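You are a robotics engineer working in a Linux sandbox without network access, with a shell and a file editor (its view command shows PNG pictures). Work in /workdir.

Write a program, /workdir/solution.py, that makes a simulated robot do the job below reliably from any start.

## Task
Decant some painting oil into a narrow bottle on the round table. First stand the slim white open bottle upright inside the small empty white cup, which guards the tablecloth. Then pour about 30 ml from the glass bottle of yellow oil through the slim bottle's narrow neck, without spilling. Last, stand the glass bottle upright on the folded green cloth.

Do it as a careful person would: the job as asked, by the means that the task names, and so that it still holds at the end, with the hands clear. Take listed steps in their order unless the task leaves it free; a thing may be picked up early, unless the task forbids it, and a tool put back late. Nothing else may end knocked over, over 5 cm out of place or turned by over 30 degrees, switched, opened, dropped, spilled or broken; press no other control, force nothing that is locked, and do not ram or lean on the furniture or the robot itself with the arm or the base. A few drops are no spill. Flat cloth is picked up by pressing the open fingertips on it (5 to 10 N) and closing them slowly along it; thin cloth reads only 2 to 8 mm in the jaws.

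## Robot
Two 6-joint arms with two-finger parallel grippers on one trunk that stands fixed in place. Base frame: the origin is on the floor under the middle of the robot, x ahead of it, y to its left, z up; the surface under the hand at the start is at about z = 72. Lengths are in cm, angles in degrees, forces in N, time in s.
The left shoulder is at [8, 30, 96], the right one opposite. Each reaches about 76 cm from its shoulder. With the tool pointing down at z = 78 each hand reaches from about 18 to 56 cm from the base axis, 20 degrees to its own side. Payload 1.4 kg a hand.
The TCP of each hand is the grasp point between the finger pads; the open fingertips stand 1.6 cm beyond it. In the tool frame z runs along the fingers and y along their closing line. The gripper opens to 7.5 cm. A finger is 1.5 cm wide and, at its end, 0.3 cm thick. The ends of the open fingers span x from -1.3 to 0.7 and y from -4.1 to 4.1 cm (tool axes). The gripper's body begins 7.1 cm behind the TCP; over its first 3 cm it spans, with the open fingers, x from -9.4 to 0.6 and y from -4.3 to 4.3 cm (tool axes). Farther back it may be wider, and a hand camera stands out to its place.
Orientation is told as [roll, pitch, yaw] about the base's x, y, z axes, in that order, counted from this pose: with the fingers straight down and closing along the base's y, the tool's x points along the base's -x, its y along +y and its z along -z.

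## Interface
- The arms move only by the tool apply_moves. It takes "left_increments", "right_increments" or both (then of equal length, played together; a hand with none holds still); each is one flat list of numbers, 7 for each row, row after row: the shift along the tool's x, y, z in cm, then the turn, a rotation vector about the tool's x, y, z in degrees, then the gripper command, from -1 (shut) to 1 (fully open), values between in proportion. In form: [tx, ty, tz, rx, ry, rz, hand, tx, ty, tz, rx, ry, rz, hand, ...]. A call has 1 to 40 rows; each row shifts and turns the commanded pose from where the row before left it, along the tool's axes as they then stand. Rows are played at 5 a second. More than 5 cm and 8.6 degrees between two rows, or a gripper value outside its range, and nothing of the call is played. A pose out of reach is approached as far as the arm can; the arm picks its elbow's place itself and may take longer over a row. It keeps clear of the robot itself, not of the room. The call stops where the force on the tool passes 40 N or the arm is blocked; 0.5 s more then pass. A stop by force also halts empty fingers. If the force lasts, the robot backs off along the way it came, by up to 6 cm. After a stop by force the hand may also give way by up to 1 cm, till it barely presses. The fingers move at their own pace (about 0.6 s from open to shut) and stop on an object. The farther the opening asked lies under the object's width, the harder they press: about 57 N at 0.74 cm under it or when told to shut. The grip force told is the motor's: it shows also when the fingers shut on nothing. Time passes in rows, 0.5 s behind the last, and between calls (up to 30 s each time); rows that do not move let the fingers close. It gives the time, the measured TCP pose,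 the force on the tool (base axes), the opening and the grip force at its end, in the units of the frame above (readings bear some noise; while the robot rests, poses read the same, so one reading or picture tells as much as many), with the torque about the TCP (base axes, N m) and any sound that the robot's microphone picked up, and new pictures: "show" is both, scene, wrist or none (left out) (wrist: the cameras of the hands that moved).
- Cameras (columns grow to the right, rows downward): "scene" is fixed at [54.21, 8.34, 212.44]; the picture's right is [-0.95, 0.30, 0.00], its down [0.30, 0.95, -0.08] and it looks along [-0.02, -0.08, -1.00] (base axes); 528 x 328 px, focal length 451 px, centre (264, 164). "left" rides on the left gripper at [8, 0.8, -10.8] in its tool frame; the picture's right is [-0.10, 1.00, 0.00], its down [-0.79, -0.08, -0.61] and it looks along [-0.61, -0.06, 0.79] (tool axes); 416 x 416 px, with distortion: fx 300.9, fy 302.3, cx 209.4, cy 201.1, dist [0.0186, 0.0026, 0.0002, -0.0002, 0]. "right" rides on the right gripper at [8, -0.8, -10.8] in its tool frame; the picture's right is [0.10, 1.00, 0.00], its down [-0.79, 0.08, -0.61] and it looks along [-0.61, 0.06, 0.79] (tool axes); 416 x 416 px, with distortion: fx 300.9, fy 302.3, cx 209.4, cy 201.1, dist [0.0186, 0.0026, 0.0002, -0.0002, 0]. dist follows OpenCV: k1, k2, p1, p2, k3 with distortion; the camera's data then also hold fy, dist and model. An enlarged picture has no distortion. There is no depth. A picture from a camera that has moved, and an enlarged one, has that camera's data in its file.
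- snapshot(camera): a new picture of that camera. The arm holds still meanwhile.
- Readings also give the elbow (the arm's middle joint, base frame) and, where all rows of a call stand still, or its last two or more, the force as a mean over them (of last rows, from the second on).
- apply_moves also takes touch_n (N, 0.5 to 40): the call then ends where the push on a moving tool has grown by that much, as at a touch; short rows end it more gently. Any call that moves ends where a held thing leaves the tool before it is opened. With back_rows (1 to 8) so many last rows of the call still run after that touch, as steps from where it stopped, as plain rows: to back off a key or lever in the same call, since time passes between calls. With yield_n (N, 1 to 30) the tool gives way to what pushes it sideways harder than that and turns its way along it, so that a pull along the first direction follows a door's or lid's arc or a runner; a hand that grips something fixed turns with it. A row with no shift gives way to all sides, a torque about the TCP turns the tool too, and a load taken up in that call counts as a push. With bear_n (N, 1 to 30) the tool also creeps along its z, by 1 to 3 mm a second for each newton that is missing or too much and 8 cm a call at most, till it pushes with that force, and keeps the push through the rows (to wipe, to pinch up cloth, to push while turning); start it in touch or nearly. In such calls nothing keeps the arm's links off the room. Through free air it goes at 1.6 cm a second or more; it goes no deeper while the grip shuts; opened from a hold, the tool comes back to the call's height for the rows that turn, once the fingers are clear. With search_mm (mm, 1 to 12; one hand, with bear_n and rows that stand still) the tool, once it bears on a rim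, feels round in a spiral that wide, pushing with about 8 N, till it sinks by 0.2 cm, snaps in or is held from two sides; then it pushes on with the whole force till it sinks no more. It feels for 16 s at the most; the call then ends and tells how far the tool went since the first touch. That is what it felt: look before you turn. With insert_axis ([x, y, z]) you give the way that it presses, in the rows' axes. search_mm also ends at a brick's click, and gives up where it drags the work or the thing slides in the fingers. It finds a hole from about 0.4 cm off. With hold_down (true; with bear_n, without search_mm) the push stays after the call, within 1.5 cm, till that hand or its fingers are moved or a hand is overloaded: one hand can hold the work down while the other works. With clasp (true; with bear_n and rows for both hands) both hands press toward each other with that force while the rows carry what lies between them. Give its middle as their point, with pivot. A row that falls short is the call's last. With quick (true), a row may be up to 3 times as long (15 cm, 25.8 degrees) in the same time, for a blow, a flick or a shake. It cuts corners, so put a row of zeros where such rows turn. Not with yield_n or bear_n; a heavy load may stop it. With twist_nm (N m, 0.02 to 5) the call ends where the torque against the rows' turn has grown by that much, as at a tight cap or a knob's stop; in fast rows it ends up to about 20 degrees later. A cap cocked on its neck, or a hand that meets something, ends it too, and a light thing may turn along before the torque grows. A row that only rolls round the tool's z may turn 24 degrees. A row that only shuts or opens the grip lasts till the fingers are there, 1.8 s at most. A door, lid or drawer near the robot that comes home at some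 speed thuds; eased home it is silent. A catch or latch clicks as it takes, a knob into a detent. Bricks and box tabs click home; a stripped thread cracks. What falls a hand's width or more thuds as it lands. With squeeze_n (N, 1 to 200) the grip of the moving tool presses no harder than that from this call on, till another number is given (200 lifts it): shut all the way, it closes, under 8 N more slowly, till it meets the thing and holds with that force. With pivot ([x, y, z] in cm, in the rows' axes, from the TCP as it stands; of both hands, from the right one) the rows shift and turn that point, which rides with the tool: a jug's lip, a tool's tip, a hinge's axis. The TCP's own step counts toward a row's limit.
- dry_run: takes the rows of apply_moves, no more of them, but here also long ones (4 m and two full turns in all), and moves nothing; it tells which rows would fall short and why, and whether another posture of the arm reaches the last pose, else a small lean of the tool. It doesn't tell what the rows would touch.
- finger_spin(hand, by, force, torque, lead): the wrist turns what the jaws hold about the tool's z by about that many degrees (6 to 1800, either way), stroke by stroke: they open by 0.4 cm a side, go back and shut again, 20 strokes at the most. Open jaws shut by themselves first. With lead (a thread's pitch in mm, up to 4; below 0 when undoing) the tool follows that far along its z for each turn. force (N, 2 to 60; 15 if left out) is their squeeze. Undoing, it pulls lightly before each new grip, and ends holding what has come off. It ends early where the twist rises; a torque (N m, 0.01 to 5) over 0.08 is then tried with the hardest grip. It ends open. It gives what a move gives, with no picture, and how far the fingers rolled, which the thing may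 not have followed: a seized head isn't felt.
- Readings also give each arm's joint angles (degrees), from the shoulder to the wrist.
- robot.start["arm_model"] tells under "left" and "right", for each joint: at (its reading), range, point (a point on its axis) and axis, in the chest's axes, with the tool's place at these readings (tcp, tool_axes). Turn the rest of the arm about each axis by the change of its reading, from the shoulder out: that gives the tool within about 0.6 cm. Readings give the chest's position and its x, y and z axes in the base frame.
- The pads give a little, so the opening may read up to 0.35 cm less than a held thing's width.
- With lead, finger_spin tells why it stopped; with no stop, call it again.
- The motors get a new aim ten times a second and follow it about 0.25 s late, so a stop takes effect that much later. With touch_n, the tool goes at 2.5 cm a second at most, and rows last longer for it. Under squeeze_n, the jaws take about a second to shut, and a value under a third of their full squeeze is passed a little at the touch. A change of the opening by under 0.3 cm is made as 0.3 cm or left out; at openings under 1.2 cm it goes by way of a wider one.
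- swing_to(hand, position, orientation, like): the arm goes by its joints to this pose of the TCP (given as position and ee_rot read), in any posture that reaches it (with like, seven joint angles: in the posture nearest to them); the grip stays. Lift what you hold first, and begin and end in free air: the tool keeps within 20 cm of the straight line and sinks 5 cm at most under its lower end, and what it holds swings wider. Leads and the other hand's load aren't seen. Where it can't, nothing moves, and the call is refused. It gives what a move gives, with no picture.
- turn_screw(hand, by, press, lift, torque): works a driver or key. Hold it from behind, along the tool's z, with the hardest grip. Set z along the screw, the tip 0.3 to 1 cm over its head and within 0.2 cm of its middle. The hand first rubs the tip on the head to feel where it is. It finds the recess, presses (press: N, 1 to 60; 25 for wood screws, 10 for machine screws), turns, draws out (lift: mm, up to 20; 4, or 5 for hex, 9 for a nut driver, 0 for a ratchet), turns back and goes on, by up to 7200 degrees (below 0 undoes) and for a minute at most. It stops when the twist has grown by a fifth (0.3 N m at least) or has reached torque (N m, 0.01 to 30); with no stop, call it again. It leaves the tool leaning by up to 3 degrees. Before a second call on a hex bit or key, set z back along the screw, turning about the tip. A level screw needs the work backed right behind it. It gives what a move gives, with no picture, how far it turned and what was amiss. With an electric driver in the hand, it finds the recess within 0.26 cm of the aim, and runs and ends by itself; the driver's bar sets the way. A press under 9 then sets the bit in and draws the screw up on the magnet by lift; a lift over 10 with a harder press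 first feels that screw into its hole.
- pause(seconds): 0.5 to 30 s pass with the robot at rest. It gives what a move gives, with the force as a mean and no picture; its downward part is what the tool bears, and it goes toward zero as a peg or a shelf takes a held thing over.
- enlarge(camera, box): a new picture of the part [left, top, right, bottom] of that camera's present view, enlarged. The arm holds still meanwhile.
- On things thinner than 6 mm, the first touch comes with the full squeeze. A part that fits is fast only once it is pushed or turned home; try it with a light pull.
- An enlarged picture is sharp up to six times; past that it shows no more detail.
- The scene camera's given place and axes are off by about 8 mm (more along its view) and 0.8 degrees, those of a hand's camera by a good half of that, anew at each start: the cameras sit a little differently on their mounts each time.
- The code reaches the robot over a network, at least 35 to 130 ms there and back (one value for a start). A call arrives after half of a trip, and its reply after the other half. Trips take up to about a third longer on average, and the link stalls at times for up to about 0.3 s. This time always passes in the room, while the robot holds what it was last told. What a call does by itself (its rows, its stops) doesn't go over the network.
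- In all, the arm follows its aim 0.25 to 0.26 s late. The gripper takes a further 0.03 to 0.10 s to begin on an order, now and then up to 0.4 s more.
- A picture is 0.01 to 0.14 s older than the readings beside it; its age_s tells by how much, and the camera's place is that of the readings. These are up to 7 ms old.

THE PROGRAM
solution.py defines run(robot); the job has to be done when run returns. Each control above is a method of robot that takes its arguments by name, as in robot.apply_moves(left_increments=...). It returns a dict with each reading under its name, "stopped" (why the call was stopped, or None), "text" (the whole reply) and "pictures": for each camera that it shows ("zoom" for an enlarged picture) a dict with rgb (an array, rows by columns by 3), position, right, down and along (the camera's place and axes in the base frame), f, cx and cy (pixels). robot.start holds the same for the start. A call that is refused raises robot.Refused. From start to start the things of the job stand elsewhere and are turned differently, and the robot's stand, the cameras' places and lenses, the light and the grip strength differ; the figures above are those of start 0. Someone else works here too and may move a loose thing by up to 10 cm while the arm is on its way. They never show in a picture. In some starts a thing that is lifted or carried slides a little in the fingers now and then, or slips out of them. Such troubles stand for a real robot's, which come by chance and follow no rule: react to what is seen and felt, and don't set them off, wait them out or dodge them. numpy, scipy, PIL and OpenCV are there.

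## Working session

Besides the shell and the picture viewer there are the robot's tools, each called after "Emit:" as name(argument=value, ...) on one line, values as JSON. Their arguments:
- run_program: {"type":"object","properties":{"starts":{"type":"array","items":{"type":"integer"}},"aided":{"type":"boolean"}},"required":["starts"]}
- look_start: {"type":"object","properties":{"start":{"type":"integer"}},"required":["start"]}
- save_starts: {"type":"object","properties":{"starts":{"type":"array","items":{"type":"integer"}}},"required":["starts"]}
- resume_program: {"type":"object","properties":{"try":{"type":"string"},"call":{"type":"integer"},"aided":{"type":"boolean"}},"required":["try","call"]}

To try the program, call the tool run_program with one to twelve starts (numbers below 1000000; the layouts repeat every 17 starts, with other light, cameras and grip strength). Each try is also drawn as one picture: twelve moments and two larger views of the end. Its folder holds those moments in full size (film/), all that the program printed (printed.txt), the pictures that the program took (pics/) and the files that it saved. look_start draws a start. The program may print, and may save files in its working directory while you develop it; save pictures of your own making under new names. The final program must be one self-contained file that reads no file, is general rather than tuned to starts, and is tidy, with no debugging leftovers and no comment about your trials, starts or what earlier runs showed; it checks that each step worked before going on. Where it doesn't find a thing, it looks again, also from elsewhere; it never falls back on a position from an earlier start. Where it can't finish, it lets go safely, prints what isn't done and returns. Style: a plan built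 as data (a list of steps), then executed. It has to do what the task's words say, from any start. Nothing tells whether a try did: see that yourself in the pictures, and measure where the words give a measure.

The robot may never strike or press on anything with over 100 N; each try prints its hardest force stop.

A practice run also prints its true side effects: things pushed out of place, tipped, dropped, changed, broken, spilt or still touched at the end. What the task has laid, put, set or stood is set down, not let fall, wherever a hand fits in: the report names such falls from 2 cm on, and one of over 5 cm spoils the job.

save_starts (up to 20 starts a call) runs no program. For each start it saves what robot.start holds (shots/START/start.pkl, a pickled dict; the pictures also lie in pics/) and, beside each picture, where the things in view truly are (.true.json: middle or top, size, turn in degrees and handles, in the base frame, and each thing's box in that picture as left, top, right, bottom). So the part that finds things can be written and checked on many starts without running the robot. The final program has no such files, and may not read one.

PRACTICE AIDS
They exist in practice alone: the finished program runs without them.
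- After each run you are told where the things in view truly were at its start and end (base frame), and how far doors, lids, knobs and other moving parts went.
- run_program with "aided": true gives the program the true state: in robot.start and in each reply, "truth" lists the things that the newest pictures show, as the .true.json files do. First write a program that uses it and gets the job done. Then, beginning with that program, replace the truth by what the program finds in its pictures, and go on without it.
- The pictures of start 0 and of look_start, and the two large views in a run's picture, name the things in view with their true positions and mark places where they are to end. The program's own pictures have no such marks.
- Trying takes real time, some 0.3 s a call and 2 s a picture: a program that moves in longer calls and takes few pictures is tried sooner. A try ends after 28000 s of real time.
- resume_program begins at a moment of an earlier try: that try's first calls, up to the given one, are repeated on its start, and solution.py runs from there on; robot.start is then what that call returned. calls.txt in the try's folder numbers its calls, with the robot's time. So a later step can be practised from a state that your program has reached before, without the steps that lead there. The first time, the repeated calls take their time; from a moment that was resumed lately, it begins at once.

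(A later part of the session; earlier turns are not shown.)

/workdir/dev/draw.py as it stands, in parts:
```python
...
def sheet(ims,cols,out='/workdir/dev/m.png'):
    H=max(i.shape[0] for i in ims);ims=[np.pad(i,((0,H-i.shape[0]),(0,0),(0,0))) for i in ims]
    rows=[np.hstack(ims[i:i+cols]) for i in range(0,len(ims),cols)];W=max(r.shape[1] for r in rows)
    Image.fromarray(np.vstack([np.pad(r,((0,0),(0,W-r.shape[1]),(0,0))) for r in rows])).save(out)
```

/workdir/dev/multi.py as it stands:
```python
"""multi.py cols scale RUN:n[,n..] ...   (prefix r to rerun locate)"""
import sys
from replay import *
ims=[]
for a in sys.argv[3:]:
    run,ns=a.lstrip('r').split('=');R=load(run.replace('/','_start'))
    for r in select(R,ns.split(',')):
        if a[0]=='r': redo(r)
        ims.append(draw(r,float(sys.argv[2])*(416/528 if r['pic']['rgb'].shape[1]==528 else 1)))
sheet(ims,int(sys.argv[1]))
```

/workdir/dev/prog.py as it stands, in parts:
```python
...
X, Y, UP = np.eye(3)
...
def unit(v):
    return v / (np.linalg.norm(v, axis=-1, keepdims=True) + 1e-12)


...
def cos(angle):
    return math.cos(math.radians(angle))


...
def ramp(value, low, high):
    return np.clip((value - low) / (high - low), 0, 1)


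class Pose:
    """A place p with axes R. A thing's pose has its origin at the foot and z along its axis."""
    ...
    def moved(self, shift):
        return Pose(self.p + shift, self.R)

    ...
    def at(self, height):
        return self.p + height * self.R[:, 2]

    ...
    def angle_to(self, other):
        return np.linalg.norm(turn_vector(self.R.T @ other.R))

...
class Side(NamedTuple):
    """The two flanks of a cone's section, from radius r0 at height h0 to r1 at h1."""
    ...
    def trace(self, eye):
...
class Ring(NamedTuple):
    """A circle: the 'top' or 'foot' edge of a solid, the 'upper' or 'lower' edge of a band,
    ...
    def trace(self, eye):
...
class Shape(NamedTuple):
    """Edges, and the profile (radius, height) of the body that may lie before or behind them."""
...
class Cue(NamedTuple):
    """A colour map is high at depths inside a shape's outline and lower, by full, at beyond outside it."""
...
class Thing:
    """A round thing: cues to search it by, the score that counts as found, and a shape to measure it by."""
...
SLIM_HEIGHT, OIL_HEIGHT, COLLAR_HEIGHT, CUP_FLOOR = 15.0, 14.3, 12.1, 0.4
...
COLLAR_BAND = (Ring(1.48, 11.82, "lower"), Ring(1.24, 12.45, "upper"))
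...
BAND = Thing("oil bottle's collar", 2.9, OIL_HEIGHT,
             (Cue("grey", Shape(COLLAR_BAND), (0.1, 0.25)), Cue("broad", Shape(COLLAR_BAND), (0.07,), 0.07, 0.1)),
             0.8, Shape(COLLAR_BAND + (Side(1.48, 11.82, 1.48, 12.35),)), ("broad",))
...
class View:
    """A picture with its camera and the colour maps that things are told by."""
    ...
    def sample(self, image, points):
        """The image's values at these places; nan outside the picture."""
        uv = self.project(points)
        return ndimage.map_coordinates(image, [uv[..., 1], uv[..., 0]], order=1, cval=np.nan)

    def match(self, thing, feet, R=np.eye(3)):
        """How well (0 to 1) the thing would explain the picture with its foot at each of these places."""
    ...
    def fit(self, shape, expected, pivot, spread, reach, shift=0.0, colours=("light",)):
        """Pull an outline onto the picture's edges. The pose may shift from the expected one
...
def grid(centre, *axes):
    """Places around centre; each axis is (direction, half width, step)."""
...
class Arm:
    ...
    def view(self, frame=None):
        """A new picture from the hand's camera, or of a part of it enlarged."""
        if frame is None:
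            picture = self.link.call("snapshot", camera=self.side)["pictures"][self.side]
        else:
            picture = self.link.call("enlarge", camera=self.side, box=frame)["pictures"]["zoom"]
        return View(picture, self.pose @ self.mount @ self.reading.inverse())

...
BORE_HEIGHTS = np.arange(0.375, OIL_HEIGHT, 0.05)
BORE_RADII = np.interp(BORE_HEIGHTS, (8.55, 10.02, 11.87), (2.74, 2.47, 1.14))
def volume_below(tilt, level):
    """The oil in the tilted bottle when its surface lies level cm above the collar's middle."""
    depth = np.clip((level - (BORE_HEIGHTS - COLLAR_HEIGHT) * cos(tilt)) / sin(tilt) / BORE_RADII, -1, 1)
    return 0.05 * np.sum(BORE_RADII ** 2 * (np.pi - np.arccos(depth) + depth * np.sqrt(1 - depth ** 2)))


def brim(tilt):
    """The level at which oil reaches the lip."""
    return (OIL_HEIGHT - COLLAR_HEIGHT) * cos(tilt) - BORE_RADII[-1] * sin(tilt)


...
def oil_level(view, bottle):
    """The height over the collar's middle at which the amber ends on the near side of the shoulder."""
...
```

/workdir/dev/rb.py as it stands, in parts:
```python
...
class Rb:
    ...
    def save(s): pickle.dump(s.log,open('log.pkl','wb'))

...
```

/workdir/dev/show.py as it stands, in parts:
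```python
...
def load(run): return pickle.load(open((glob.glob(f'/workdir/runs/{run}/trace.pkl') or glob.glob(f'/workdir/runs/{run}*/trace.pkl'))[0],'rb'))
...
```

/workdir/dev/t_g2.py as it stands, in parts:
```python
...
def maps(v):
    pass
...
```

View /workdir/dev/m.png

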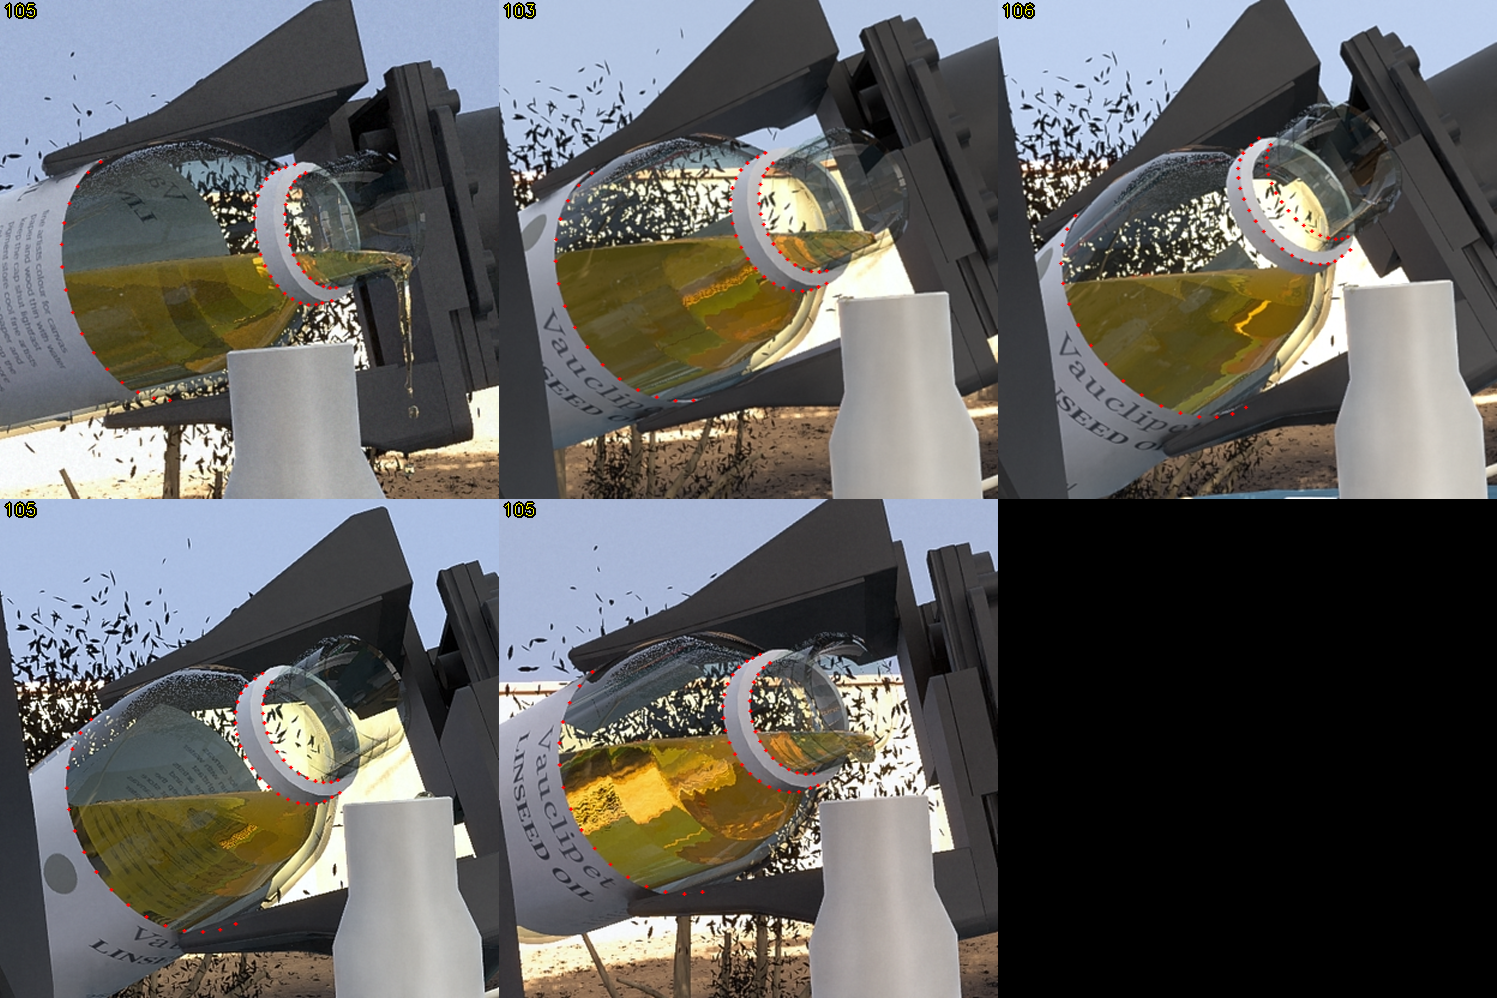

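```bash
cd /workdir/dev; cat zoom.py; python multi.py 2 1.8 026/109=67,70,73,82
```

```text
"""zoom.py RUN/START=n ...: crops round the last located thing, enlarged."""
import sys
from replay import *
ims=[]
for a in sys.argv[1:]:
    run,ns=a.lstrip('r').split('=');R=load(run.replace('/','_start'))
    for r in select(R,ns.split(',')):
        if a[0]=='r': redo(r)
        m=[m for m in r['marks'] if 'thing' in m][-1];v=View(r['pic'],Pose(*r['corr']));th=getattr(prog,m['thing']);S=Pose(*m['seen'])
        p,n,l=(x[0] for x in th.shape.outline((S.inverse()@v.eye)[None]));uv=v.project(S@p[l>0]);uv=uv[((uv>0)&(uv<416)).all(1)]
        c=(uv.min(0)+uv.max(0))/2;h=np.ptp(uv[:,1])/2+12;k=300/h;M=np.array([[k,0,155-k*c[0]],[0,k,300-k*c[1]]])
        im=cv2.warpAffine(np.asarray(r['pic']['rgb'],np.uint8),M,(310,600),flags=cv2.INTER_CUBIC)
        for q in uv@M[:,:2].T+M[:,2]: cv2.circle(im,tuple(int(x) for x in q),1,(255,0,0),-1)
        cv2.putText(im,'%s/%d %.2f'%(run[4:],r['n'],m['q']),(2,14),0,0.5,(0,255,0));ims.append(im)
cv2.imwrite('m.png',np.hstack(ims)[...,::-1])
```

View /workdir/dev/m.png

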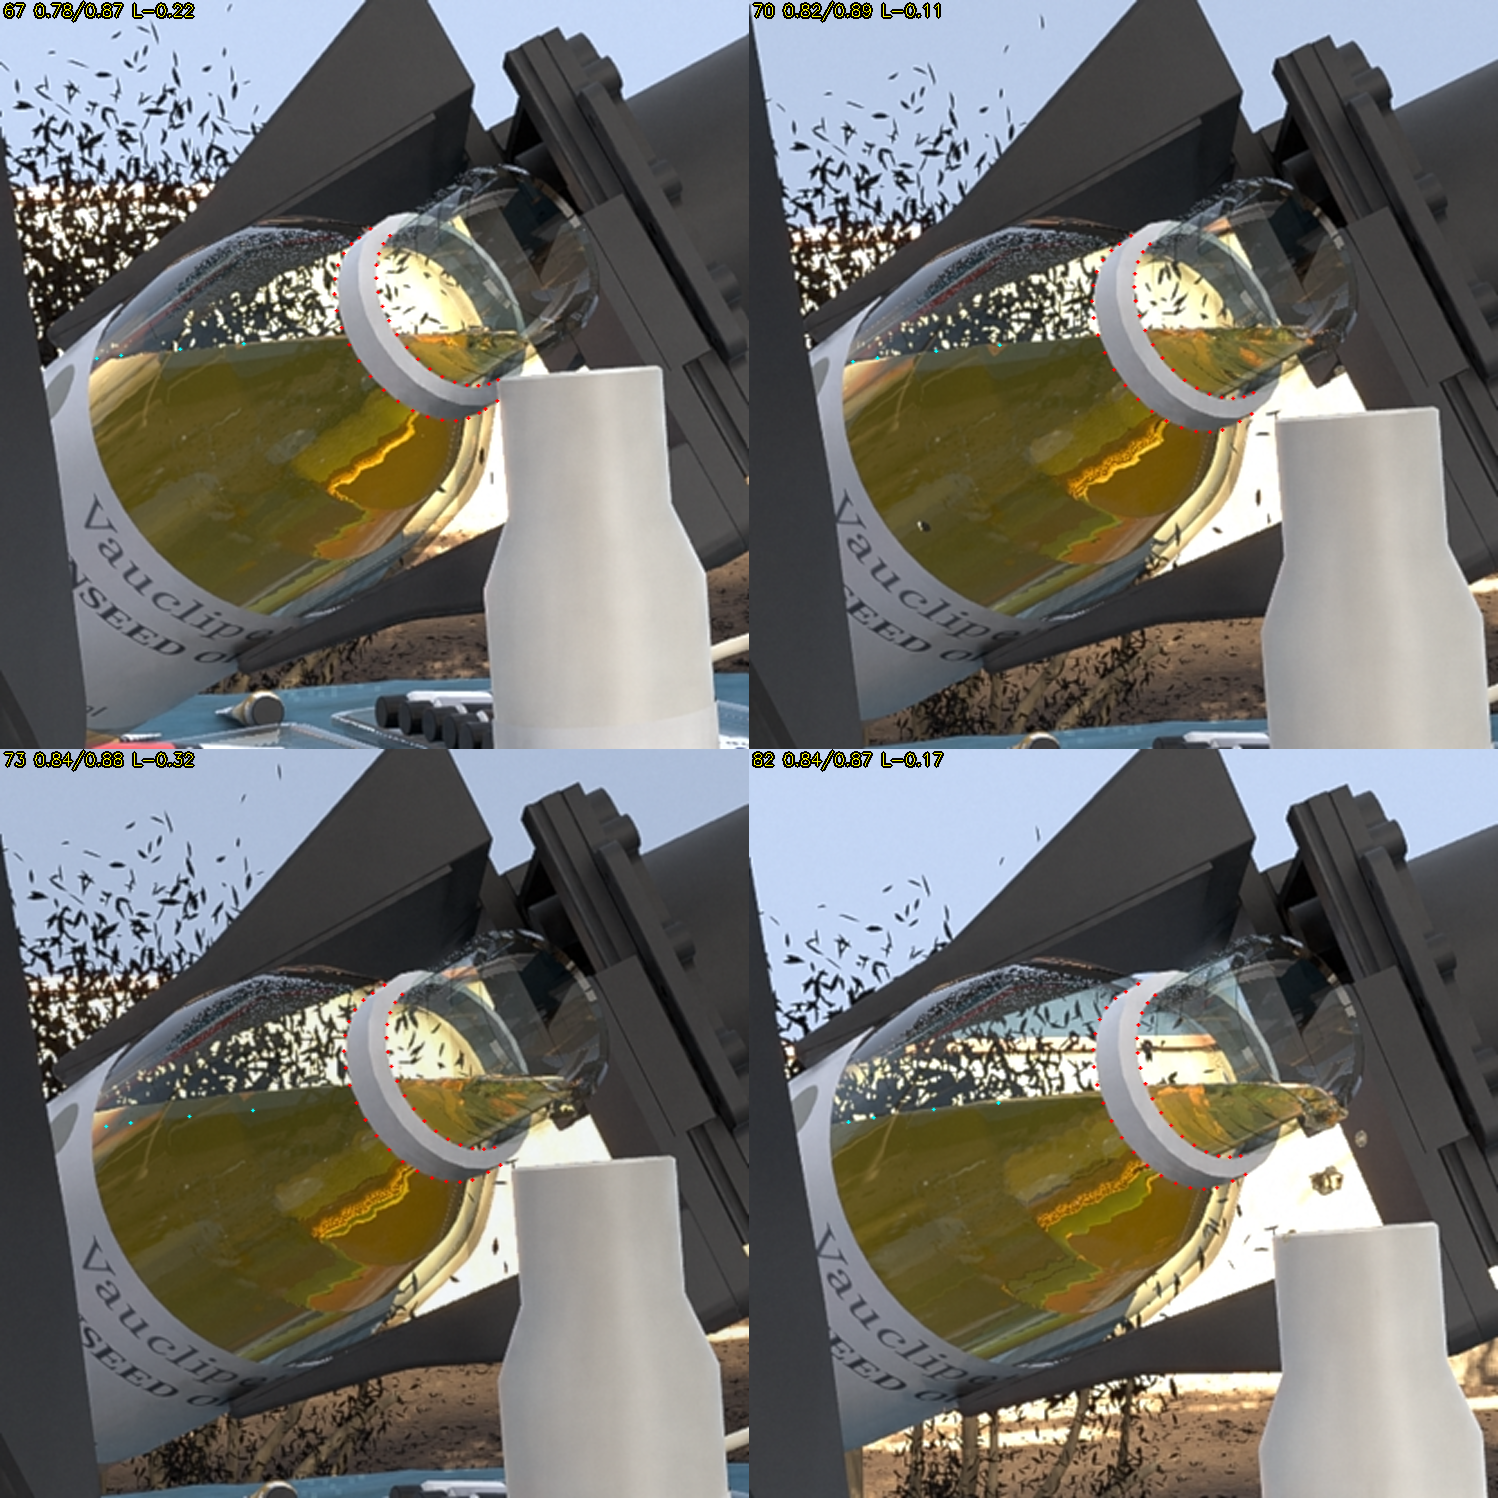

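```bash
cd /workdir/dev; cat t_strip.py; python - <<'E'
from show import *
R=load('026_start109')
ims=[]
for n in (70,73,76,79):
    r=[r for r in R if r['n']==n][0];im=np.asarray(r['pic']['rgb'],np.uint8)[::-1,::-1][165:235,40:215]
    v=View(r['pic']);w=np.clip(v.maps['warm'][::-1,::-1][165:235,40:215]/0.3+0.3,0,1)*255
    ims.append(np.hstack([cv2.resize(im,None,fx=4,fy=4,interpolation=cv2.INTER_NEAREST),cv2.resize(np.dstack([w]*3).astype(np.uint8),None,fx=4,fy=4,interpolation=cv2.INTER_NEAREST)]))
    if n==73: print(im[25:50,70].tolist())
Image.fromarray(np.vstack(ims)).save('m.png')
E
```

```text
"""t_strip.py RUN/START=n,n ...: the shoulder unrolled (x: along the bottle, y: level), with the present level."""
import sys
from replay import *
def strip(view,bottle,L):
    axis = bottle.R[:, 2]
    side, up = unit(np.cross(UP, axis)), unit(UP - axis * axis[2])
    side *= np.sign(side @ (view.eye - bottle.p))
    h=np.arange(7.6,11.7,0.04);r=np.interp(h,BORE_HEIGHTS,BORE_RADII);levels=L+np.arange(0.8,-0.8,-0.01)
    high = (levels[:, None] - (h - COLLAR_HEIGHT) * axis[2]) / up[2]
    wide = np.sqrt(np.maximum(r ** 2 - high ** 2, 0))
    return bottle.p + h[:, None] * axis + high[..., None] * up + wide[..., None] * side
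ims=[]
for a in sys.argv[1:]:
    run,ns=a.split('=');R=load(run.replace('/','_start'))
    for r in select(R,ns.split(',')):
        for m in r['marks']:
            if 'level' not in m: continue
            v=View(r['pic'],Pose(*r['corr']));B=Pose(*m['bottle'])
            try: L=oil_level(v,B)
            except Trouble: L=m['level']
            P=strip(v,B,L);rgb=np.stack([v.sample(r['pic']['rgb'][...,k].astype(np.float32),P) for k in range(3)],-1)
            am=v.sample(v.maps['warm'],P)*2;g=np.clip(np.nan_to_num(am)*300+60,0,255)
            im=np.hstack([np.nan_to_num(rgb)*1.3,np.dstack([g]*3),np.zeros((len(g),100,3))]).clip(0,255).astype(np.uint8).copy()
            for k,x in enumerate(np.nanmedian(am,1)): cv2.circle(im,(int(206+20+x*100),k),0,(255,255,0))
            im[:,226]=90;im[80,::6]=(0,255,255);cv2.putText(im,'%s/%d %.2f was %.2f'%(run[4:],r['n'],L,m['level']),(2,10),0,0.4,(255,0,0));ims.append(im)
while len(ims)%4: ims.append(ims[0]*0)
cv2.imwrite('m.png',np.vstack([np.hstack(ims[i:i+4]) for i in range(0,len(ims),4)])[...,::-1])
[[115, 119, 115], [147, 153, 148], [73, 77, 72], [57, 59, 53], [78, 79, 68], [78, 79, 64], [78, 78, 61], [76, 77, 58], [78, 79, 58], [78, 77, 55], [75, 73, 50], [74, 72, 46], [81, 77, 49], [89, 84, 52], [84, 77, 42], [75, 68, 32], [74, 68, 29], [72, 65, 24], [71, 64, 19], [72, 64, 18], [72, 64, 17], [72, 64, 16], [73, 64, 17], [74, 66, 18], [72, 65, 16]]
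```

View /workdir/dev/m.png

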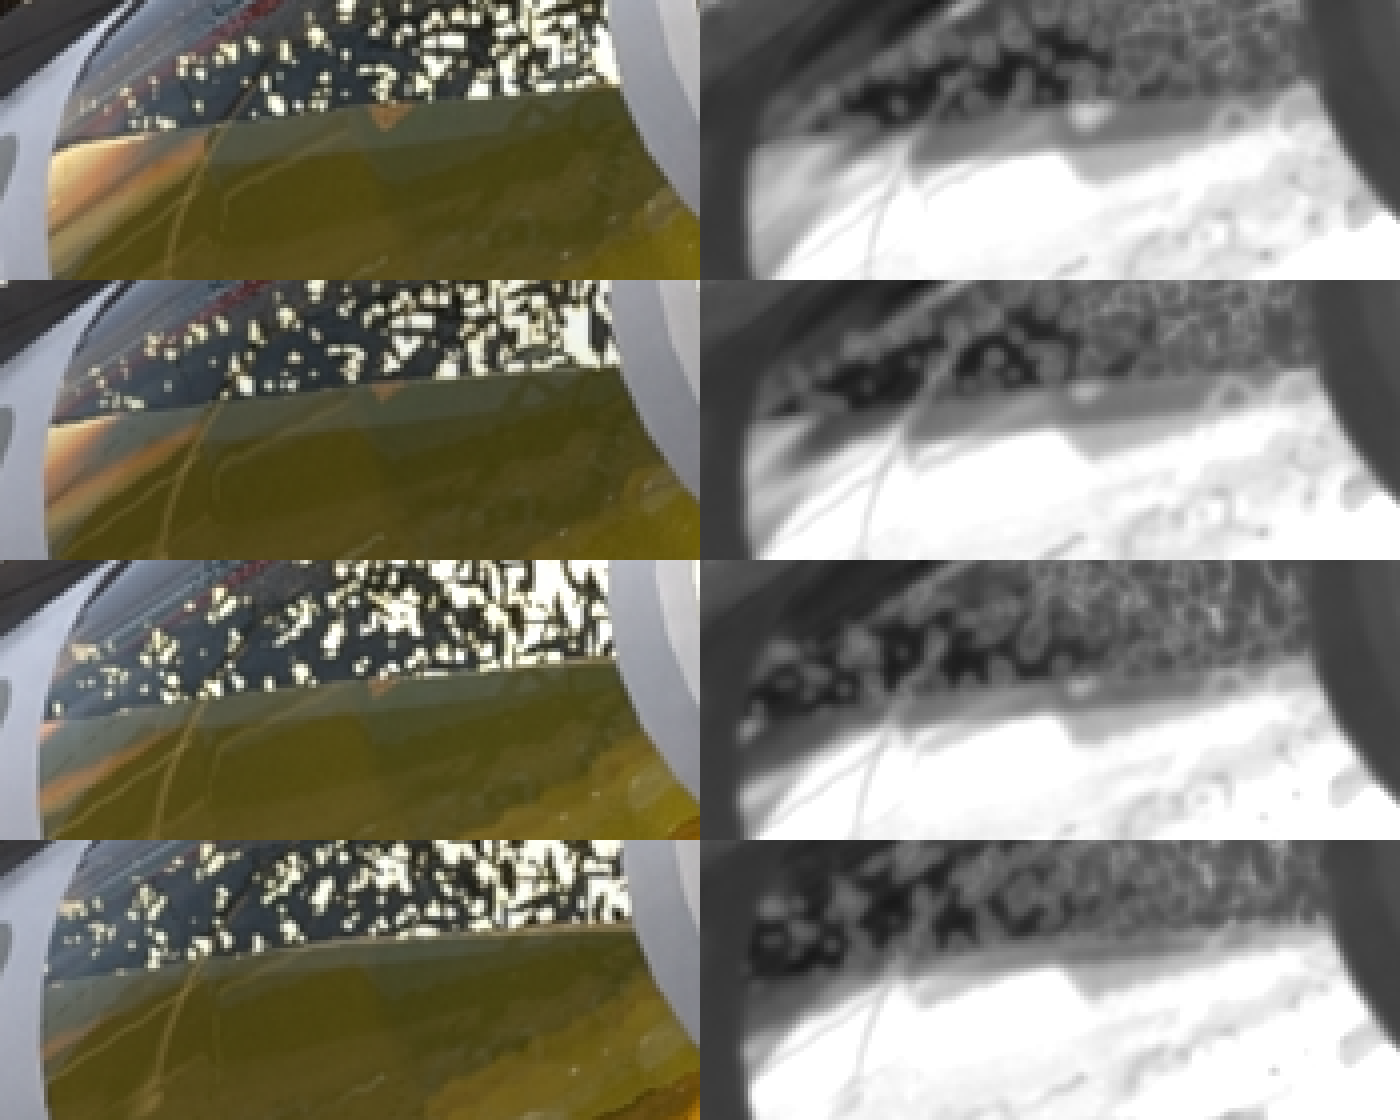

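```bash
cd /workdir/dev; cat > gset.py <<'E'
import glob,pickle
from show import *
def gset(pat='02[0-9]'):
    out={}
    for f in sorted(glob.glob('/workdir/runs/%s*/trace.pkl'%pat)):
        prev=None
        for r in pickle.load(open(f,'rb')):
            ms=[m for m in r['marks'] if m.get('thing')=='BAND']
            if not ms or 'level' not in r['marks'][-1]: continue
            m=ms[0];E=Pose(*m['expected'])
            if prev is not None and E.angle_to(prev)<0.01: continue
            prev=E;out.setdefault(f.split('/')[-2],[]).append(dict(n=r['n'],pic=r['pic'],corr=r['corr'],E=E,S=Pose(*m['seen']),L=r['marks'][-1]['level'],first=m['axes'][0][1]>1))
    return out
if __name__=='__main__':
    G=gset();pickle.dump(G,open('/tmp/gset.pkl','wb'));print({k:len(v) for k,v in G.items()})
E
python gset.py; cat > t_g3.py <<'E'
import sys
from show import *
from multiprocessing import Pool
np.set_printoptions(suppress=True,precision=2,linewidth=220)
G=pickle.load(open('/tmp/gset.pkl','rb'))
OUT=(Ring(1.48,11.82,"lower"),Side(1.48,11.82,1.48,12.35))
CUES={'old':BAND.cues,
 'outer.25':(Cue("grey",Shape(COLLAR_BAND),(0.1,0.25)),Cue("broad",Shape(OUT),(0.07,),0.07,0.25)),
 'both':(Cue("grey",Shape(COLLAR_BAND),(0.1,0.25)),Cue("broad",Shape(OUT+(Ring(1.24,12.45,"upper",0.3),)),(0.07,),0.07,0.25)),
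 'light':(Cue("grey",Shape(COLLAR_BAND),(0.1,0.25)),Cue("light",Shape(OUT),(0.07,),0.07,0.25)),
 'plain':(Cue("plain",Shape(COLLAR_BAND),(0.1,0.25)),Cue("light",Shape(OUT),(0.07,),0.07,0.25)),
}
def one(k):
    res=[]
    for g in G[k]:
        v=View(g['pic'],Pose(*g['corr']));S=g['E'] if (k,g['n'])==('026_start109',106) else g['S'];row=[]
        sh=grid(np.zeros(3),(v.axes[0],1.5,0.06),(v.axes[1],1.5,0.06));far=np.linalg.norm(sh,axis=1)>0.2
        for nm,c in CUES.items():
            sc=v.match(Thing('x',1,1,c,0.5),S.p+sh,S.R);row.append((sc[~far].max(),sc[far].max()/sc[~far].max()))
        res.append((g['n'],row))
    return k,res
if __name__=='__main__':
    A=[]
    for k,res in Pool(2).imap(one,list(G)):
        for n,row in res:
            A.append(row)
            if max(r[1] for r in row)>0.9: print(k,n,np.array(row)[:,1])
    A=np.array(A);print(list(CUES));print('min score',A[...,0].min(0),'median',np.median(A[...,0],0));print('ratio',np.percentile(A[...,1],[50,95,100],axis=0))
E
time python t_g3.py
```

```text
{'020_start0': 15, '020_start4': 15, '023_start17': 10, '024_start17': 16, '025_start105': 19, '025_start109': 14, '025_start110': 15, '025_start118': 19, '026_start109': 16, '026_start111': 14, '026_start112': 33, '026_start118': 24}
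023_start17 78 [2.21 1.28 1.46 1.25 1.  ]
025_start105 138 [0.57 0.68 0.59 0.94 0.66]
025_start105 175 [0.57 0.84 0.69 1.29 1.09]
025_start110 68 [1.07 0.83 0.7  1.11 1.02]
025_start110 75 [0.81 0.94 0.79 1.03 0.91]
025_start110 78 [0.71 0.83 0.72 0.93 0.8 ]
025_start110 84 [0.77 0.86 0.8  0.92 0.82]
025_start110 96 [0.59 0.8  0.76 0.91 0.87]
025_start110 105 [1.32 1.2  1.12 1.49 1.31]
026_start109 106 [1.22 0.71 0.74 0.97 0.76]
026_start112 135 [0.76 0.68 0.62 0.94 0.71]
026_start112 171 [0.93 0.62 0.65 0.79 0.73]
['old', 'outer.25', 'both', 'light', 'plain']
min score [0.18 0.2  0.16 0.21 0.15] median [0.92 0.76 0.77 0.69 0.48]
ratio [[0.52 0.49 0.45 0.56 0.45]
 [0.76 0.79 0.72 0.9  0.8 ]
 [2.21 1.28 1.46 1.49 1.31]]
real	1m13.876s
user	2m0.049s
sys	0m6.090s
```

```bash
cd /workdir/dev; python multi.py 3 1.2 023/17=78 025/110=68,105 025/105=175 026/112=171 025/110=84
```

```text
(no output)
```

View /workdir/dev/m.png

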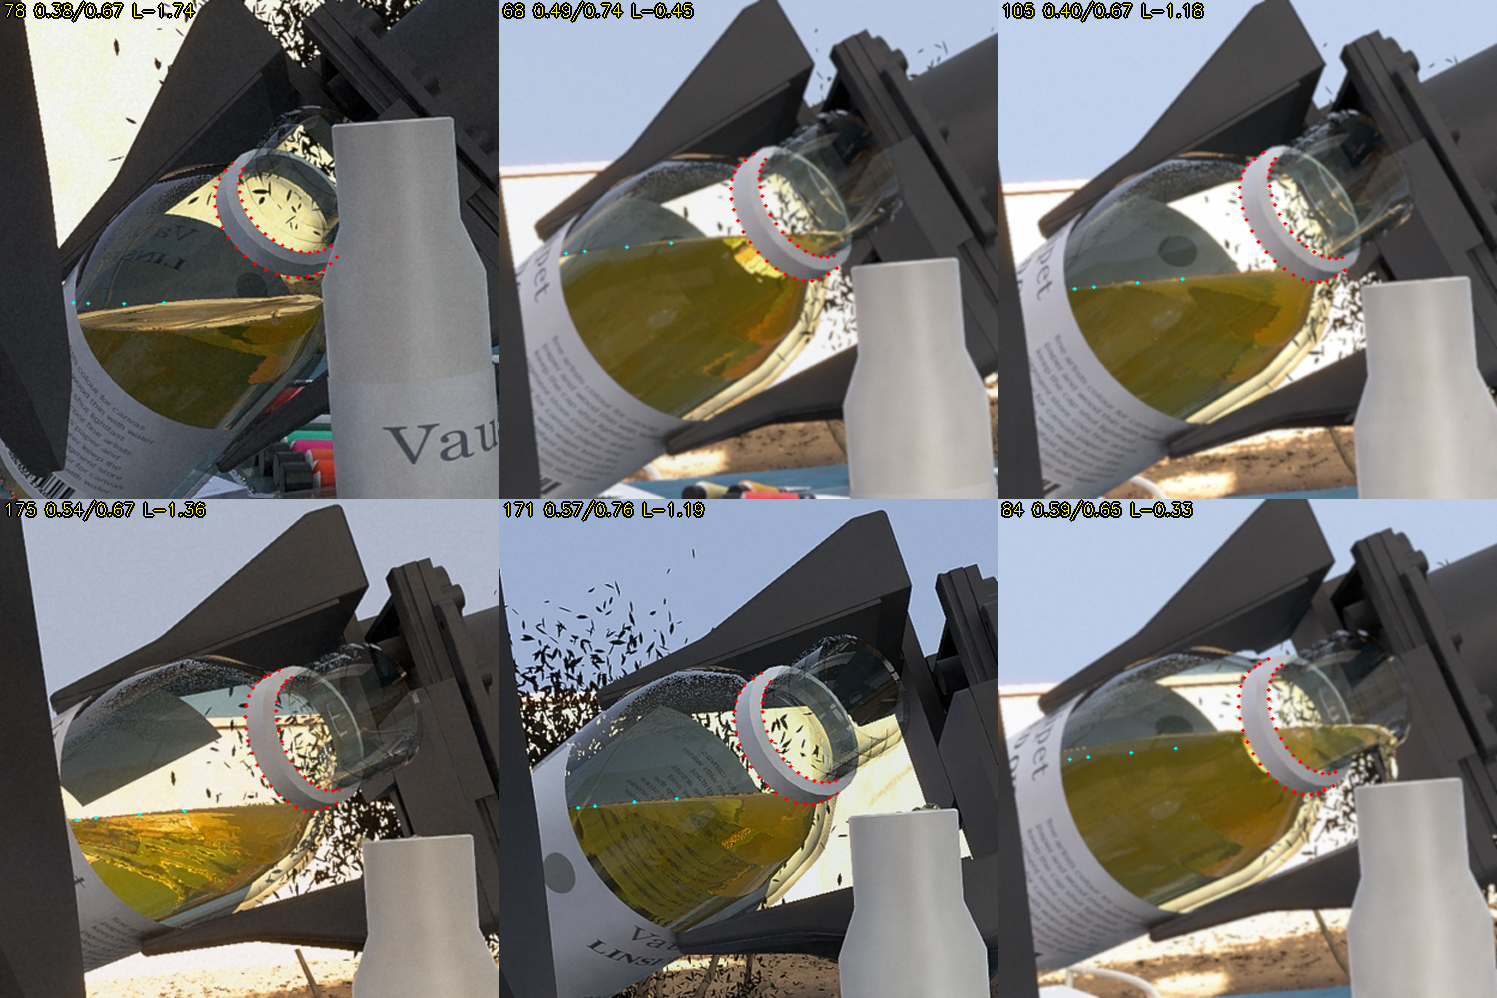

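```bash
cd /workdir/dev; cat > t_g4.py <<'E'
import sys
from show import *
from multiprocessing import Pool
np.set_printoptions(suppress=True,precision=2,linewidth=220)
G=pickle.load(open('/tmp/gset.pkl','rb'))
def level2(view,bottle,full=False):
    axis = bottle.R[:, 2]
    side, up = unit(np.cross(UP, axis)), unit(UP - axis * axis[2])
    side *= np.sign(side @ (view.eye - bottle.p))
    shoulder = (BORE_HEIGHTS > 7.6) & (BORE_HEIGHTS < 11.5)
    h, r, levels = BORE_HEIGHTS[shoulder], BORE_RADII[shoulder], np.arange(-4.5, 0.9, 0.01)
    high = (levels[:, None] - (h - COLLAR_HEIGHT) * axis[2]) / up[2]
    wide = np.sqrt(np.maximum(r ** 2 - high ** 2, 0))
    line = bottle.p + h[:, None] * axis + high[..., None] * up + wide[..., None] * side
    lines = line + np.arange(-0.04,0.05,0.02)[:, None, None, None] * (h - h.mean())[:, None] * UP
    strips = np.nan_to_num([view.sample(view.maps[c], lines) for c in ("warm", "light", "dark")])
    across, along = (np.abs(ndimage.gaussian_filter1d(strips, s, axis, order=1)).sum(0) * s for s, axis in ((2.5, 2), (0.7, 3)))
    edge = np.mean((across - along) / (across + along + EPS) * (wide > 0.3), -1)
    amber = np.mean(ndimage.gaussian_filter1d(-ramp(strips[0], 0, 0.14), SIG, 1, order=1) * SIG * 2.5 * (wide > 0.3), -1)
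    scores = (np.maximum(edge, 0) * amber).max(0)
    k=scores.argmax();far=np.abs(levels-levels[k])>0.1
    return levels[k],scores[k],scores[far].max()/scores[k]
EPS,SIG=0.01,20
SH=Shape((Ring(1.48,11.82,"lower"),Ring(1.24,12.45,"upper",0.5),Side(1.48,11.82,1.48,12.35),Ring(2.9,7.4,"upper")))
def one(k):
    out=[];leans=[]
    for g in G[k]:
        v=View(g['pic'],Pose(*g['corr']));E=g['E'];S=g['E'] if (k,g['n'])==('026_start109',106) else g['S']
        c=S.at(COLLAR_HEIGHT);E2=E.moved(c-E.at(COLLAR_HEIGHT))
        s=v.fit(SH,E2,c,(0.2,0.2,0.2,3),0.4,colours=("light",));b=s.seen
        leans.append(b.tilt-E.tilt);tilt=E.tilt+np.median(leans[-5:]);fix=4.7*(cos(b.tilt)-cos(tilt))
        try: L1=oil_level(v,b)
        except Trouble: L1=np.nan
        L,sc,ratio=level2(v,b)
        out.append((g['n'],E.tilt,leans[-1],volume_below(E.tilt,g['L']),volume_below(tilt,L+fix),L-L1,L-brim(b.tilt),sc,ratio,s.quality))
    return k,np.array(out)
if __name__=='__main__':
  for k,a in Pool(2).imap(one,[k for k in G if k>'024']):
    print(k)
    for j,(nm,fm) in enumerate((('n','%4.0f'),('tilt','%4.1f'),('dt','%4.1f'),('old','%4.0f'),('new','%4.0f'),('dL','%4.0f'),('head','%4.0f'),('sc','%4.0f'),('rat','%4.0f'),('q','%4.0f'))): print('  %-4s'%nm,' '.join(fm%(x*(100 if j>4 else 1)) for x in a[:26,j]))
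E
time python t_g4.py
```

```text
024_start17
  n      58   61   64   67   70   78   84   87   90   93   96   99  102  105  108  111
  tilt 57.7 62.9 68.2 72.9 74.9 75.1 77.9 78.9 80.3 81.5 82.0 82.6 83.7 83.5 83.1 75.1
  dt    3.3  2.4  1.7  1.4  1.1  1.3  1.0  1.0  0.8  0.8  0.8  1.0  0.8  0.9  0.8  1.8
  old   171  171  171  170  169  167  168  168  171  164  159  153  148  143  140  142
  new   158  160  161  159  161  159  162  162  166  159  153  147  142  138  135  131
  dL     -2    0    0   -5   -4   -3   -2   -4   -3   -4   -5   -4   -6   -3   -4   -3
  head -245 -183 -117  -55  -28  -27   15   28   52   57   53   56   60   52   41  -70
  sc     26   41   51   65   70   68   74   70   74   67   68   69   65   66   66   56
  rat    62   60   66   59   60   63   50   55   60   58   64   52   74   66   59   56
  q      86   90   90   92   95   95   94   93   92   95   91   93   92   89   94   90
025_start105
  n      86  104  123  126  129  132  135  138  145  148  151  154  157  160  163  166  169  172  175
  tilt 51.9 51.8 52.2 57.2 61.3 67.1 72.1 76.8 79.6 80.9 82.5 83.4 83.8 84.7 84.8 86.0 85.6 86.0 77.5
  dt    4.4  4.3  3.8  2.4  1.1  0.2 -0.4 -0.0 -0.5 -0.5 -0.5 -0.5 -0.6 -0.5 -0.8 -0.9 -0.6 -0.8 -0.1
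  old   158  159  157  157  158  155  154  152  152  150  150  147  142  137  133  128  126  122  123
  new   144  143  143  146  148  151  154  153  154  154  154  152  150  145  140  137  131  131  125
  dL      0   -1   -3    1   -1    0   -1   -3   -5   -4   -3   -3    2    1   -3    0   -4    1   -3
  head -339 -342 -343 -288 -243 -168 -100  -31    5   23   45   55   55   61   50   62   52   54  -73
  sc     20   19   19   25   38   48   55   57   49   58   59   64   58   57   58   54   57   53   60
  rat    45   48   79   67   31   45   65   61   69   53   55   60   75   71   53   67   50   78   43
  q      85   87   88   89   88   87   87   89   87   91   94   94   93   90   93   90   91   84   94
025_start109
  n      61   64   71   74   77   80   83   86   89   92   95   98  101  107
  tilt 63.3 65.8 68.8 71.3 73.5 74.8 75.5 76.1 77.0 77.6 77.5 78.0 78.2 66.3
  dt    3.1  2.2  2.0  1.7  1.6  1.4  1.5  1.5  1.5  1.6  1.6  1.3  1.3  2.1
  old   217  209  206  204  200  198  198  197  193  187  186  184  181  182
  new   211  216  212  212  207  203  191  189  186  178  177  175  173  170
  dL      3    3   -3   -3   -3   -5    0   -2   -2   -5   -6   -6   -5  -10
  head  -43  -15    5   30   44   49   39   43   49   45   42   41   42 -120
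  sc     36   25   23   26   30   39   48   56   57   59   57   59   56   36
  rat    51   62   83   99  100   83   54   59   57   43   38   29   41   43
  q      93   93   99   91   84   83   88   90   92   91   94   92   95   83
025_start110
  n      59   62   65   68   75   78   81   84   87   90   93   96   99  102  105
  tilt 51.1 56.5 62.0 66.4 69.2 71.9 73.3 74.4 75.2 76.1 76.8 77.3 77.2 77.2 67.4
  dt    3.0  2.9  3.0  1.8  1.8  1.7  1.7  1.7  1.5  1.4  1.4  1.2  1.5  1.2  1.4
  old   216  216  215  216  216  201  199  198  203  197  194  189  188  187  186
  new   209  209  208  211  211  208  206  200  197  190  186  180  178  178  177
  dL     -2   -2   -2   -2   -1   -4   -1   -5   -2   -6   -2   -7   -5   -5   -7
  head -175 -122  -68  -25    4   27   40   43   45   44   46   39   39   35  -98
  sc     37   42   44   39   40   41   47   49   57   66   71   74   73   75   63
  rat    70   58   66   73   88   81   77   83   92   64   56   72   63   67   79
  q      94   90   90   89   90   89   89   84   89   88   87   87   85   84   95
025_start118
  n      53   56   59   66   69   72   75   78   81   84   87   90   98  101  104  107  110  113  116
  tilt 63.9 68.7 71.4 74.1 76.4 77.6 77.8 78.7 79.1 79.9 79.8 71.9 73.7 76.5 78.9 79.5 80.0 80.6 72.0
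  dt    4.5  3.9  3.5  3.3  3.1  3.0  3.1  2.7  2.6  2.7  2.7  3.2  3.0  3.1  2.6  2.5  2.6  2.6  3.3
  old   191  194  194  191  192  188  184  181  177  173  165  174  173  172  169  170  169  164  167
  new   171  173  173  172  173  170  165  165  160  158  151  151  150  149  153  152  150  147  145
  dL     -8   -8   -8   -6   -6   -5   -6   -6   -6  -29   -9  -10  -11  -11   -6   -8   -6   -6   -9
  head -119  -55  -22   12   41   52   47   54   51   59   46  -61  -36    2   37   42   48   51  -69
  sc     43   46   48   42   44   42   35   41   40   31   25   28   37   32   33   39   37   27   35
  rat    67   58   35   43   46   41   45   43   43   68   78   63   77   45   41   38   60   50   44
  q      81   86   90   85   86   85   84   90   86   84   86   83   84   86   91   87   92   92   83
026_start109
  n      57   60   67   70   73   76   79   82   85   88   91   94   97  100  103  106
  tilt 63.5 65.3 67.6 70.4 71.2 72.8 73.8 74.7 75.2 75.6 76.4 76.6 76.1 77.1 76.8 65.7
  dt    3.7  3.7  3.2  3.1  2.9  3.1  3.0  2.8  2.9  3.0  2.8  2.9  2.9  2.9  2.7  3.3
  old   220  221  222  220  210  207  206  205  204  201  197  195  195  193  191  182
  new   211  211  213  211  199  194  198  190  187  182  178  175  175  173  172  173
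  dL     -2   -2   -2    0   -1   -2    9   -3   -4   -5   -6   -7   -7   -7   -6  -10
  head  -36  -14    9   34   15   28   47   44   46   44   46   44   38   47   39 -106
  sc     26   34   37   33   37   40   44   59   58   59   55   58   58   58   58   48
  rat    46   79   75   94   73   74   88   59   43   43   33   25   33   39   31   40
  q      90   98   91   92   96   92   94   91   90   92   93   97   95   93   94   95
026_start111
  n      57   60   63   70   73   76   79   82   85   88   91   94   97  100
  tilt 63.6 68.7 71.5 73.9 75.9 77.2 77.8 78.5 79.1 79.8 79.7 80.5 80.7 72.1
  dt    2.9  2.0  2.3  1.0  1.3  0.8  0.8  0.9  0.9  1.0  1.1  1.1  1.0  1.6
  old   194  194  195  194  193  192  189  186  180  176  174  170  165  168
  new   182  184  181  187  184  186  181  177  173  168  166  160  157  157
  dL     -5   -3   -6   -5   -4   -5   -6   -7   -4   -4   -5   -5   -5   -3
  head -117  -59  -23    3   28   42   43   46   48   50   46   48   45  -69
  sc     42   41   40   47   44   46   46   42   44   43   41   42   42   48
  rat    46   41   38   48   38   41   40   39   51   50   61   58   38   55
  q      85   91   96   90   95   92   89   94   92   92   91   94   95   96
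026_start112
  n      59   62   65   72   75   78   81   84   87   90   93   96   99  102  105  111  114  117  120  123  126  132  135  141  144  147
  tilt 63.6 68.9 72.1 74.5 76.6 77.2 78.0 78.4 79.1 79.9 80.3 80.8 80.8 81.8 72.4 74.6 77.4 79.4 80.5 80.9 72.0 74.3 72.3 74.5 77.1 72.2
  dt    1.0  0.8  0.7  0.8  0.1  0.2 -0.2  0.1  0.0 -0.1  1.6  1.2 -0.5  0.8  0.2  0.2  0.1 -0.1  0.0 -0.0  0.4 -0.1 -0.1  0.2  0.1  0.2
  old   191  192  190  188  186  186  183  182  180  178  173  169  168  161  166  165  162  163  162  161  165  161  164  162  161  166
  new   187  187  186  184  186  185  185  182  180  178  163  161  168  153  161  161  159  160  159  159  160  159  162  159  158  161
  dL     -3   -2   -3   -1    0   -1    0   -1    0   -2   -3   -3   -4   -5   -6   -5   -5   -7   -6   -4   -6   -4   -6   -4   -4   -5
  head -131  -64  -28    2   25   32   39   42   47   54   55   53   44   51  -77  -45  -10   18   32   38  -85  -58  -82  -52  -17  -81
  sc     56   64   68   68   70   70   71   74   75   73   75   75   73   69   65   66   65   67   68   68   66   67   62   67   66   64
  rat    46   38   43   50   38   42   43   32   33   34   43   40   47   61   60   58   60   69   52   49   62   51   59   52   40   60
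  q      83   87   88   93   82   90   87   79   79   89   83   86   91   89   81   81   84   86   83   83   83   88   83   87   83   82
026_start118
  n      78   81   84   93   96   99  102  105  108  111  114  117  120  123  126  134  137  140  143  149  152  155  158  161
  tilt 63.5 68.7 71.8 74.6 75.7 77.0 78.1 78.4 79.0 79.9 80.3 80.6 80.5 80.6 71.9 74.4 76.6 79.1 72.1 74.3 77.2 79.6 79.6 72.3
  dt    4.2  3.6  3.2  3.1  2.6  2.5  2.3  2.4  2.3  2.3  2.2  2.4  2.3  2.4  3.2  3.2  2.9  2.6  3.3  3.2  2.8  2.8  2.4  0.2
  old   192  193  194  194  193  191  186  186  181  175  171  167  166  163  167  166  165  162  166  166  165  164  163  166
  new   172  173  174  174  174  174  170  168  165  158  153  149  147  143  143  143  143  141  142  141  143  142  142  158
  dL    -10   -6   -4   -6   -6   -5   -5   -5   -4   -6   -5   -4   -7   -6   -7   -6   -6   -6   -7   -9   -6   -6   -8   -8
  head -125  -58  -18   17   26   43   49   52   51   53   51   50   46   42  -75  -38   -9   21  -71  -43   -2   31   26  -78
  sc     40   49   51   56   54   57   51   48   45   46   39   28   31   36   33   35   39   39   31   33   38   38   39   31
  rat    59   48   43   33   38   28   39   35   41   30   30   66   46   49   50   49   41   44   42   49   45   39   47   49
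  q      81   85   85   82   93   93   91   88   89   91   93   88   87   87   83   90   90   91   87   87   88   88   83   73
real	0m47.656s
user	1m6.174s
sys	0m6.294s
```

```bash
cd /workdir/dev; cat > t_g5.py <<'E'
"""cache unrolled strips (rgb, 5 slopes) for all gauge pictures"""
from show import *
G=pickle.load(open('/tmp/gset.pkl','rb'))
levels=np.arange(-4.5,0.9,0.01);D=[]
for k in G:
  for g in G[k]:
    view=View(g['pic'],Pose(*g['corr']));bottle=g['E'] if (k,g['n'])==('026_start109',106) else g['S']
    axis = bottle.R[:, 2]
    side, up = unit(np.cross(UP, axis)), unit(UP - axis * axis[2])
    side *= np.sign(side @ (view.eye - bottle.p))
    shoulder = (BORE_HEIGHTS > 7.8) & (BORE_HEIGHTS < 11.5)
    h, r = BORE_HEIGHTS[shoulder], BORE_RADII[shoulder]
    high = (levels[:, None] - (h - COLLAR_HEIGHT) * axis[2]) / up[2]
    wide = np.sqrt(np.maximum(r ** 2 - high ** 2, 0))
    line = bottle.p + h[:, None] * axis + high[..., None] * up + wide[..., None] * side
    lines = line + np.arange(-0.04,0.05,0.02)[:, None, None, None] * (h - h.mean())[:, None] * UP
    rgb = cv2.GaussianBlur(np.asarray(g['pic']["rgb"], np.float32), (0, 0), 0.7) + 6
    D.append(dict(k=k,n=g['n'],tilt=g['E'].tilt,ok=wide>0.3,rgb=np.nan_to_num([view.sample(c,lines) for c in cv2.split(rgb)],nan=50).astype(np.float16)))
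pickle.dump(D,open('/tmp/strips.pkl','wb'))
E
python t_g5.py; cat > t_g6.py <<'E'
import sys
from show import *
from multiprocessing import Pool
D=pickle.load(open('/tmp/strips.pkl','rb'));levels=np.arange(-4.5,0.9,0.01)
def step(a,k): return np.roll(a,k,1)-np.roll(a,-k,1)
def scores(d):
    r,g,b=d['rgb'].astype(np.float32);ok=d['ok'];amber=ramp(0.5*(r-b)/(r+b+20),0,0.14);red=np.sqrt(r/255)
    m=lambda a:np.mean(a*ok,-1)
    f1=m(np.tanh(2*step(amber,5)))
    e=np.tanh((step(red,4)/0.05)**2)
    f2=m(e*(1-np.roll(e,9,1)))
    wide=m(step(ndimage.uniform_filter1d(amber,50,1),25))
    f3=m(np.maximum(np.tanh(2*step(amber,5)),e)*(1-0.7*np.roll(e,9,1)))
    return dict(old=f1,sum=(f1+f2)*wide,sum2=(f1+0.5*f2)*(wide>0.5*wide.max()),mx=f3*wide,mx2=f3*np.sqrt(np.maximum(wide,0)))
def one(i):
    d=D[i];o=[]
    for nm,s in scores(d).items():
        s=s.max(0);k=s.argmax();far=np.abs(levels-levels[k])>0.1;o.append((levels[k],s[k],s[far].max()/s[k]))
    return o
if __name__=='__main__':
    A=np.array(Pool(2).map(one,range(len(D))));names=list(scores(D[0]));ims=[]
    print(names,'ratio',np.percentile(A[...,2],[50,90,100],axis=0).round(2),'bias',np.median(A[:,:,0]-A[:,:1,0],0).round(3),'minscore',A[...,1].min(0).round(2))
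    for d,a in zip(D,A):
        if np.ptp(a[:,0])>0.07 or a[1:,2].max()>0.93:
            k=int(round((np.median(a[:,0])+4.5)/0.01));lo=max(0,k-45);im=np.moveaxis(d['rgb'][:,2,lo:lo+90],0,-1)[::-1].astype(np.float32)
            im=cv2.resize(np.clip(im*1.4,0,255).astype(np.uint8),(200,180));im=np.pad(im,((14,0),(0,50),(0,0)))
            for j,x in enumerate(a): y=14+int(2*(89-((x[0]+4.5)/0.01-lo)));cv2.line(im,(200+10*j,y),(208+10*j,y),[(255,0,0),(0,255,0),(90,90,255),(255,255,0),(255,0,255)][j],1)
            cv2.putText(im,'%s/%d '%(d['k'][:3]+d['k'][9:],d['n'])+' '.join('%d'%(100*x) for x in a[:,2]),(0,11),0,0.4,(255,255,255));ims.append(im)
    print(len(ims));sheet(ims[:36],6)
E
time python t_g6.py
```

```text
['old', 'sum', 'sum2', 'mx', 'mx2'] ratio [[0.38 0.41 0.43 0.55 0.57]
 [0.75 0.66 0.67 0.84 0.85]
 [0.99 0.9  0.98 1.   1.  ]] bias [ 0.   -0.01  0.   -0.02 -0.02] minscore [0.04 0.05 0.06 0.01 0.02]
28
real	0m4.868s
user	0m4.853s
sys	0m1.839s
```

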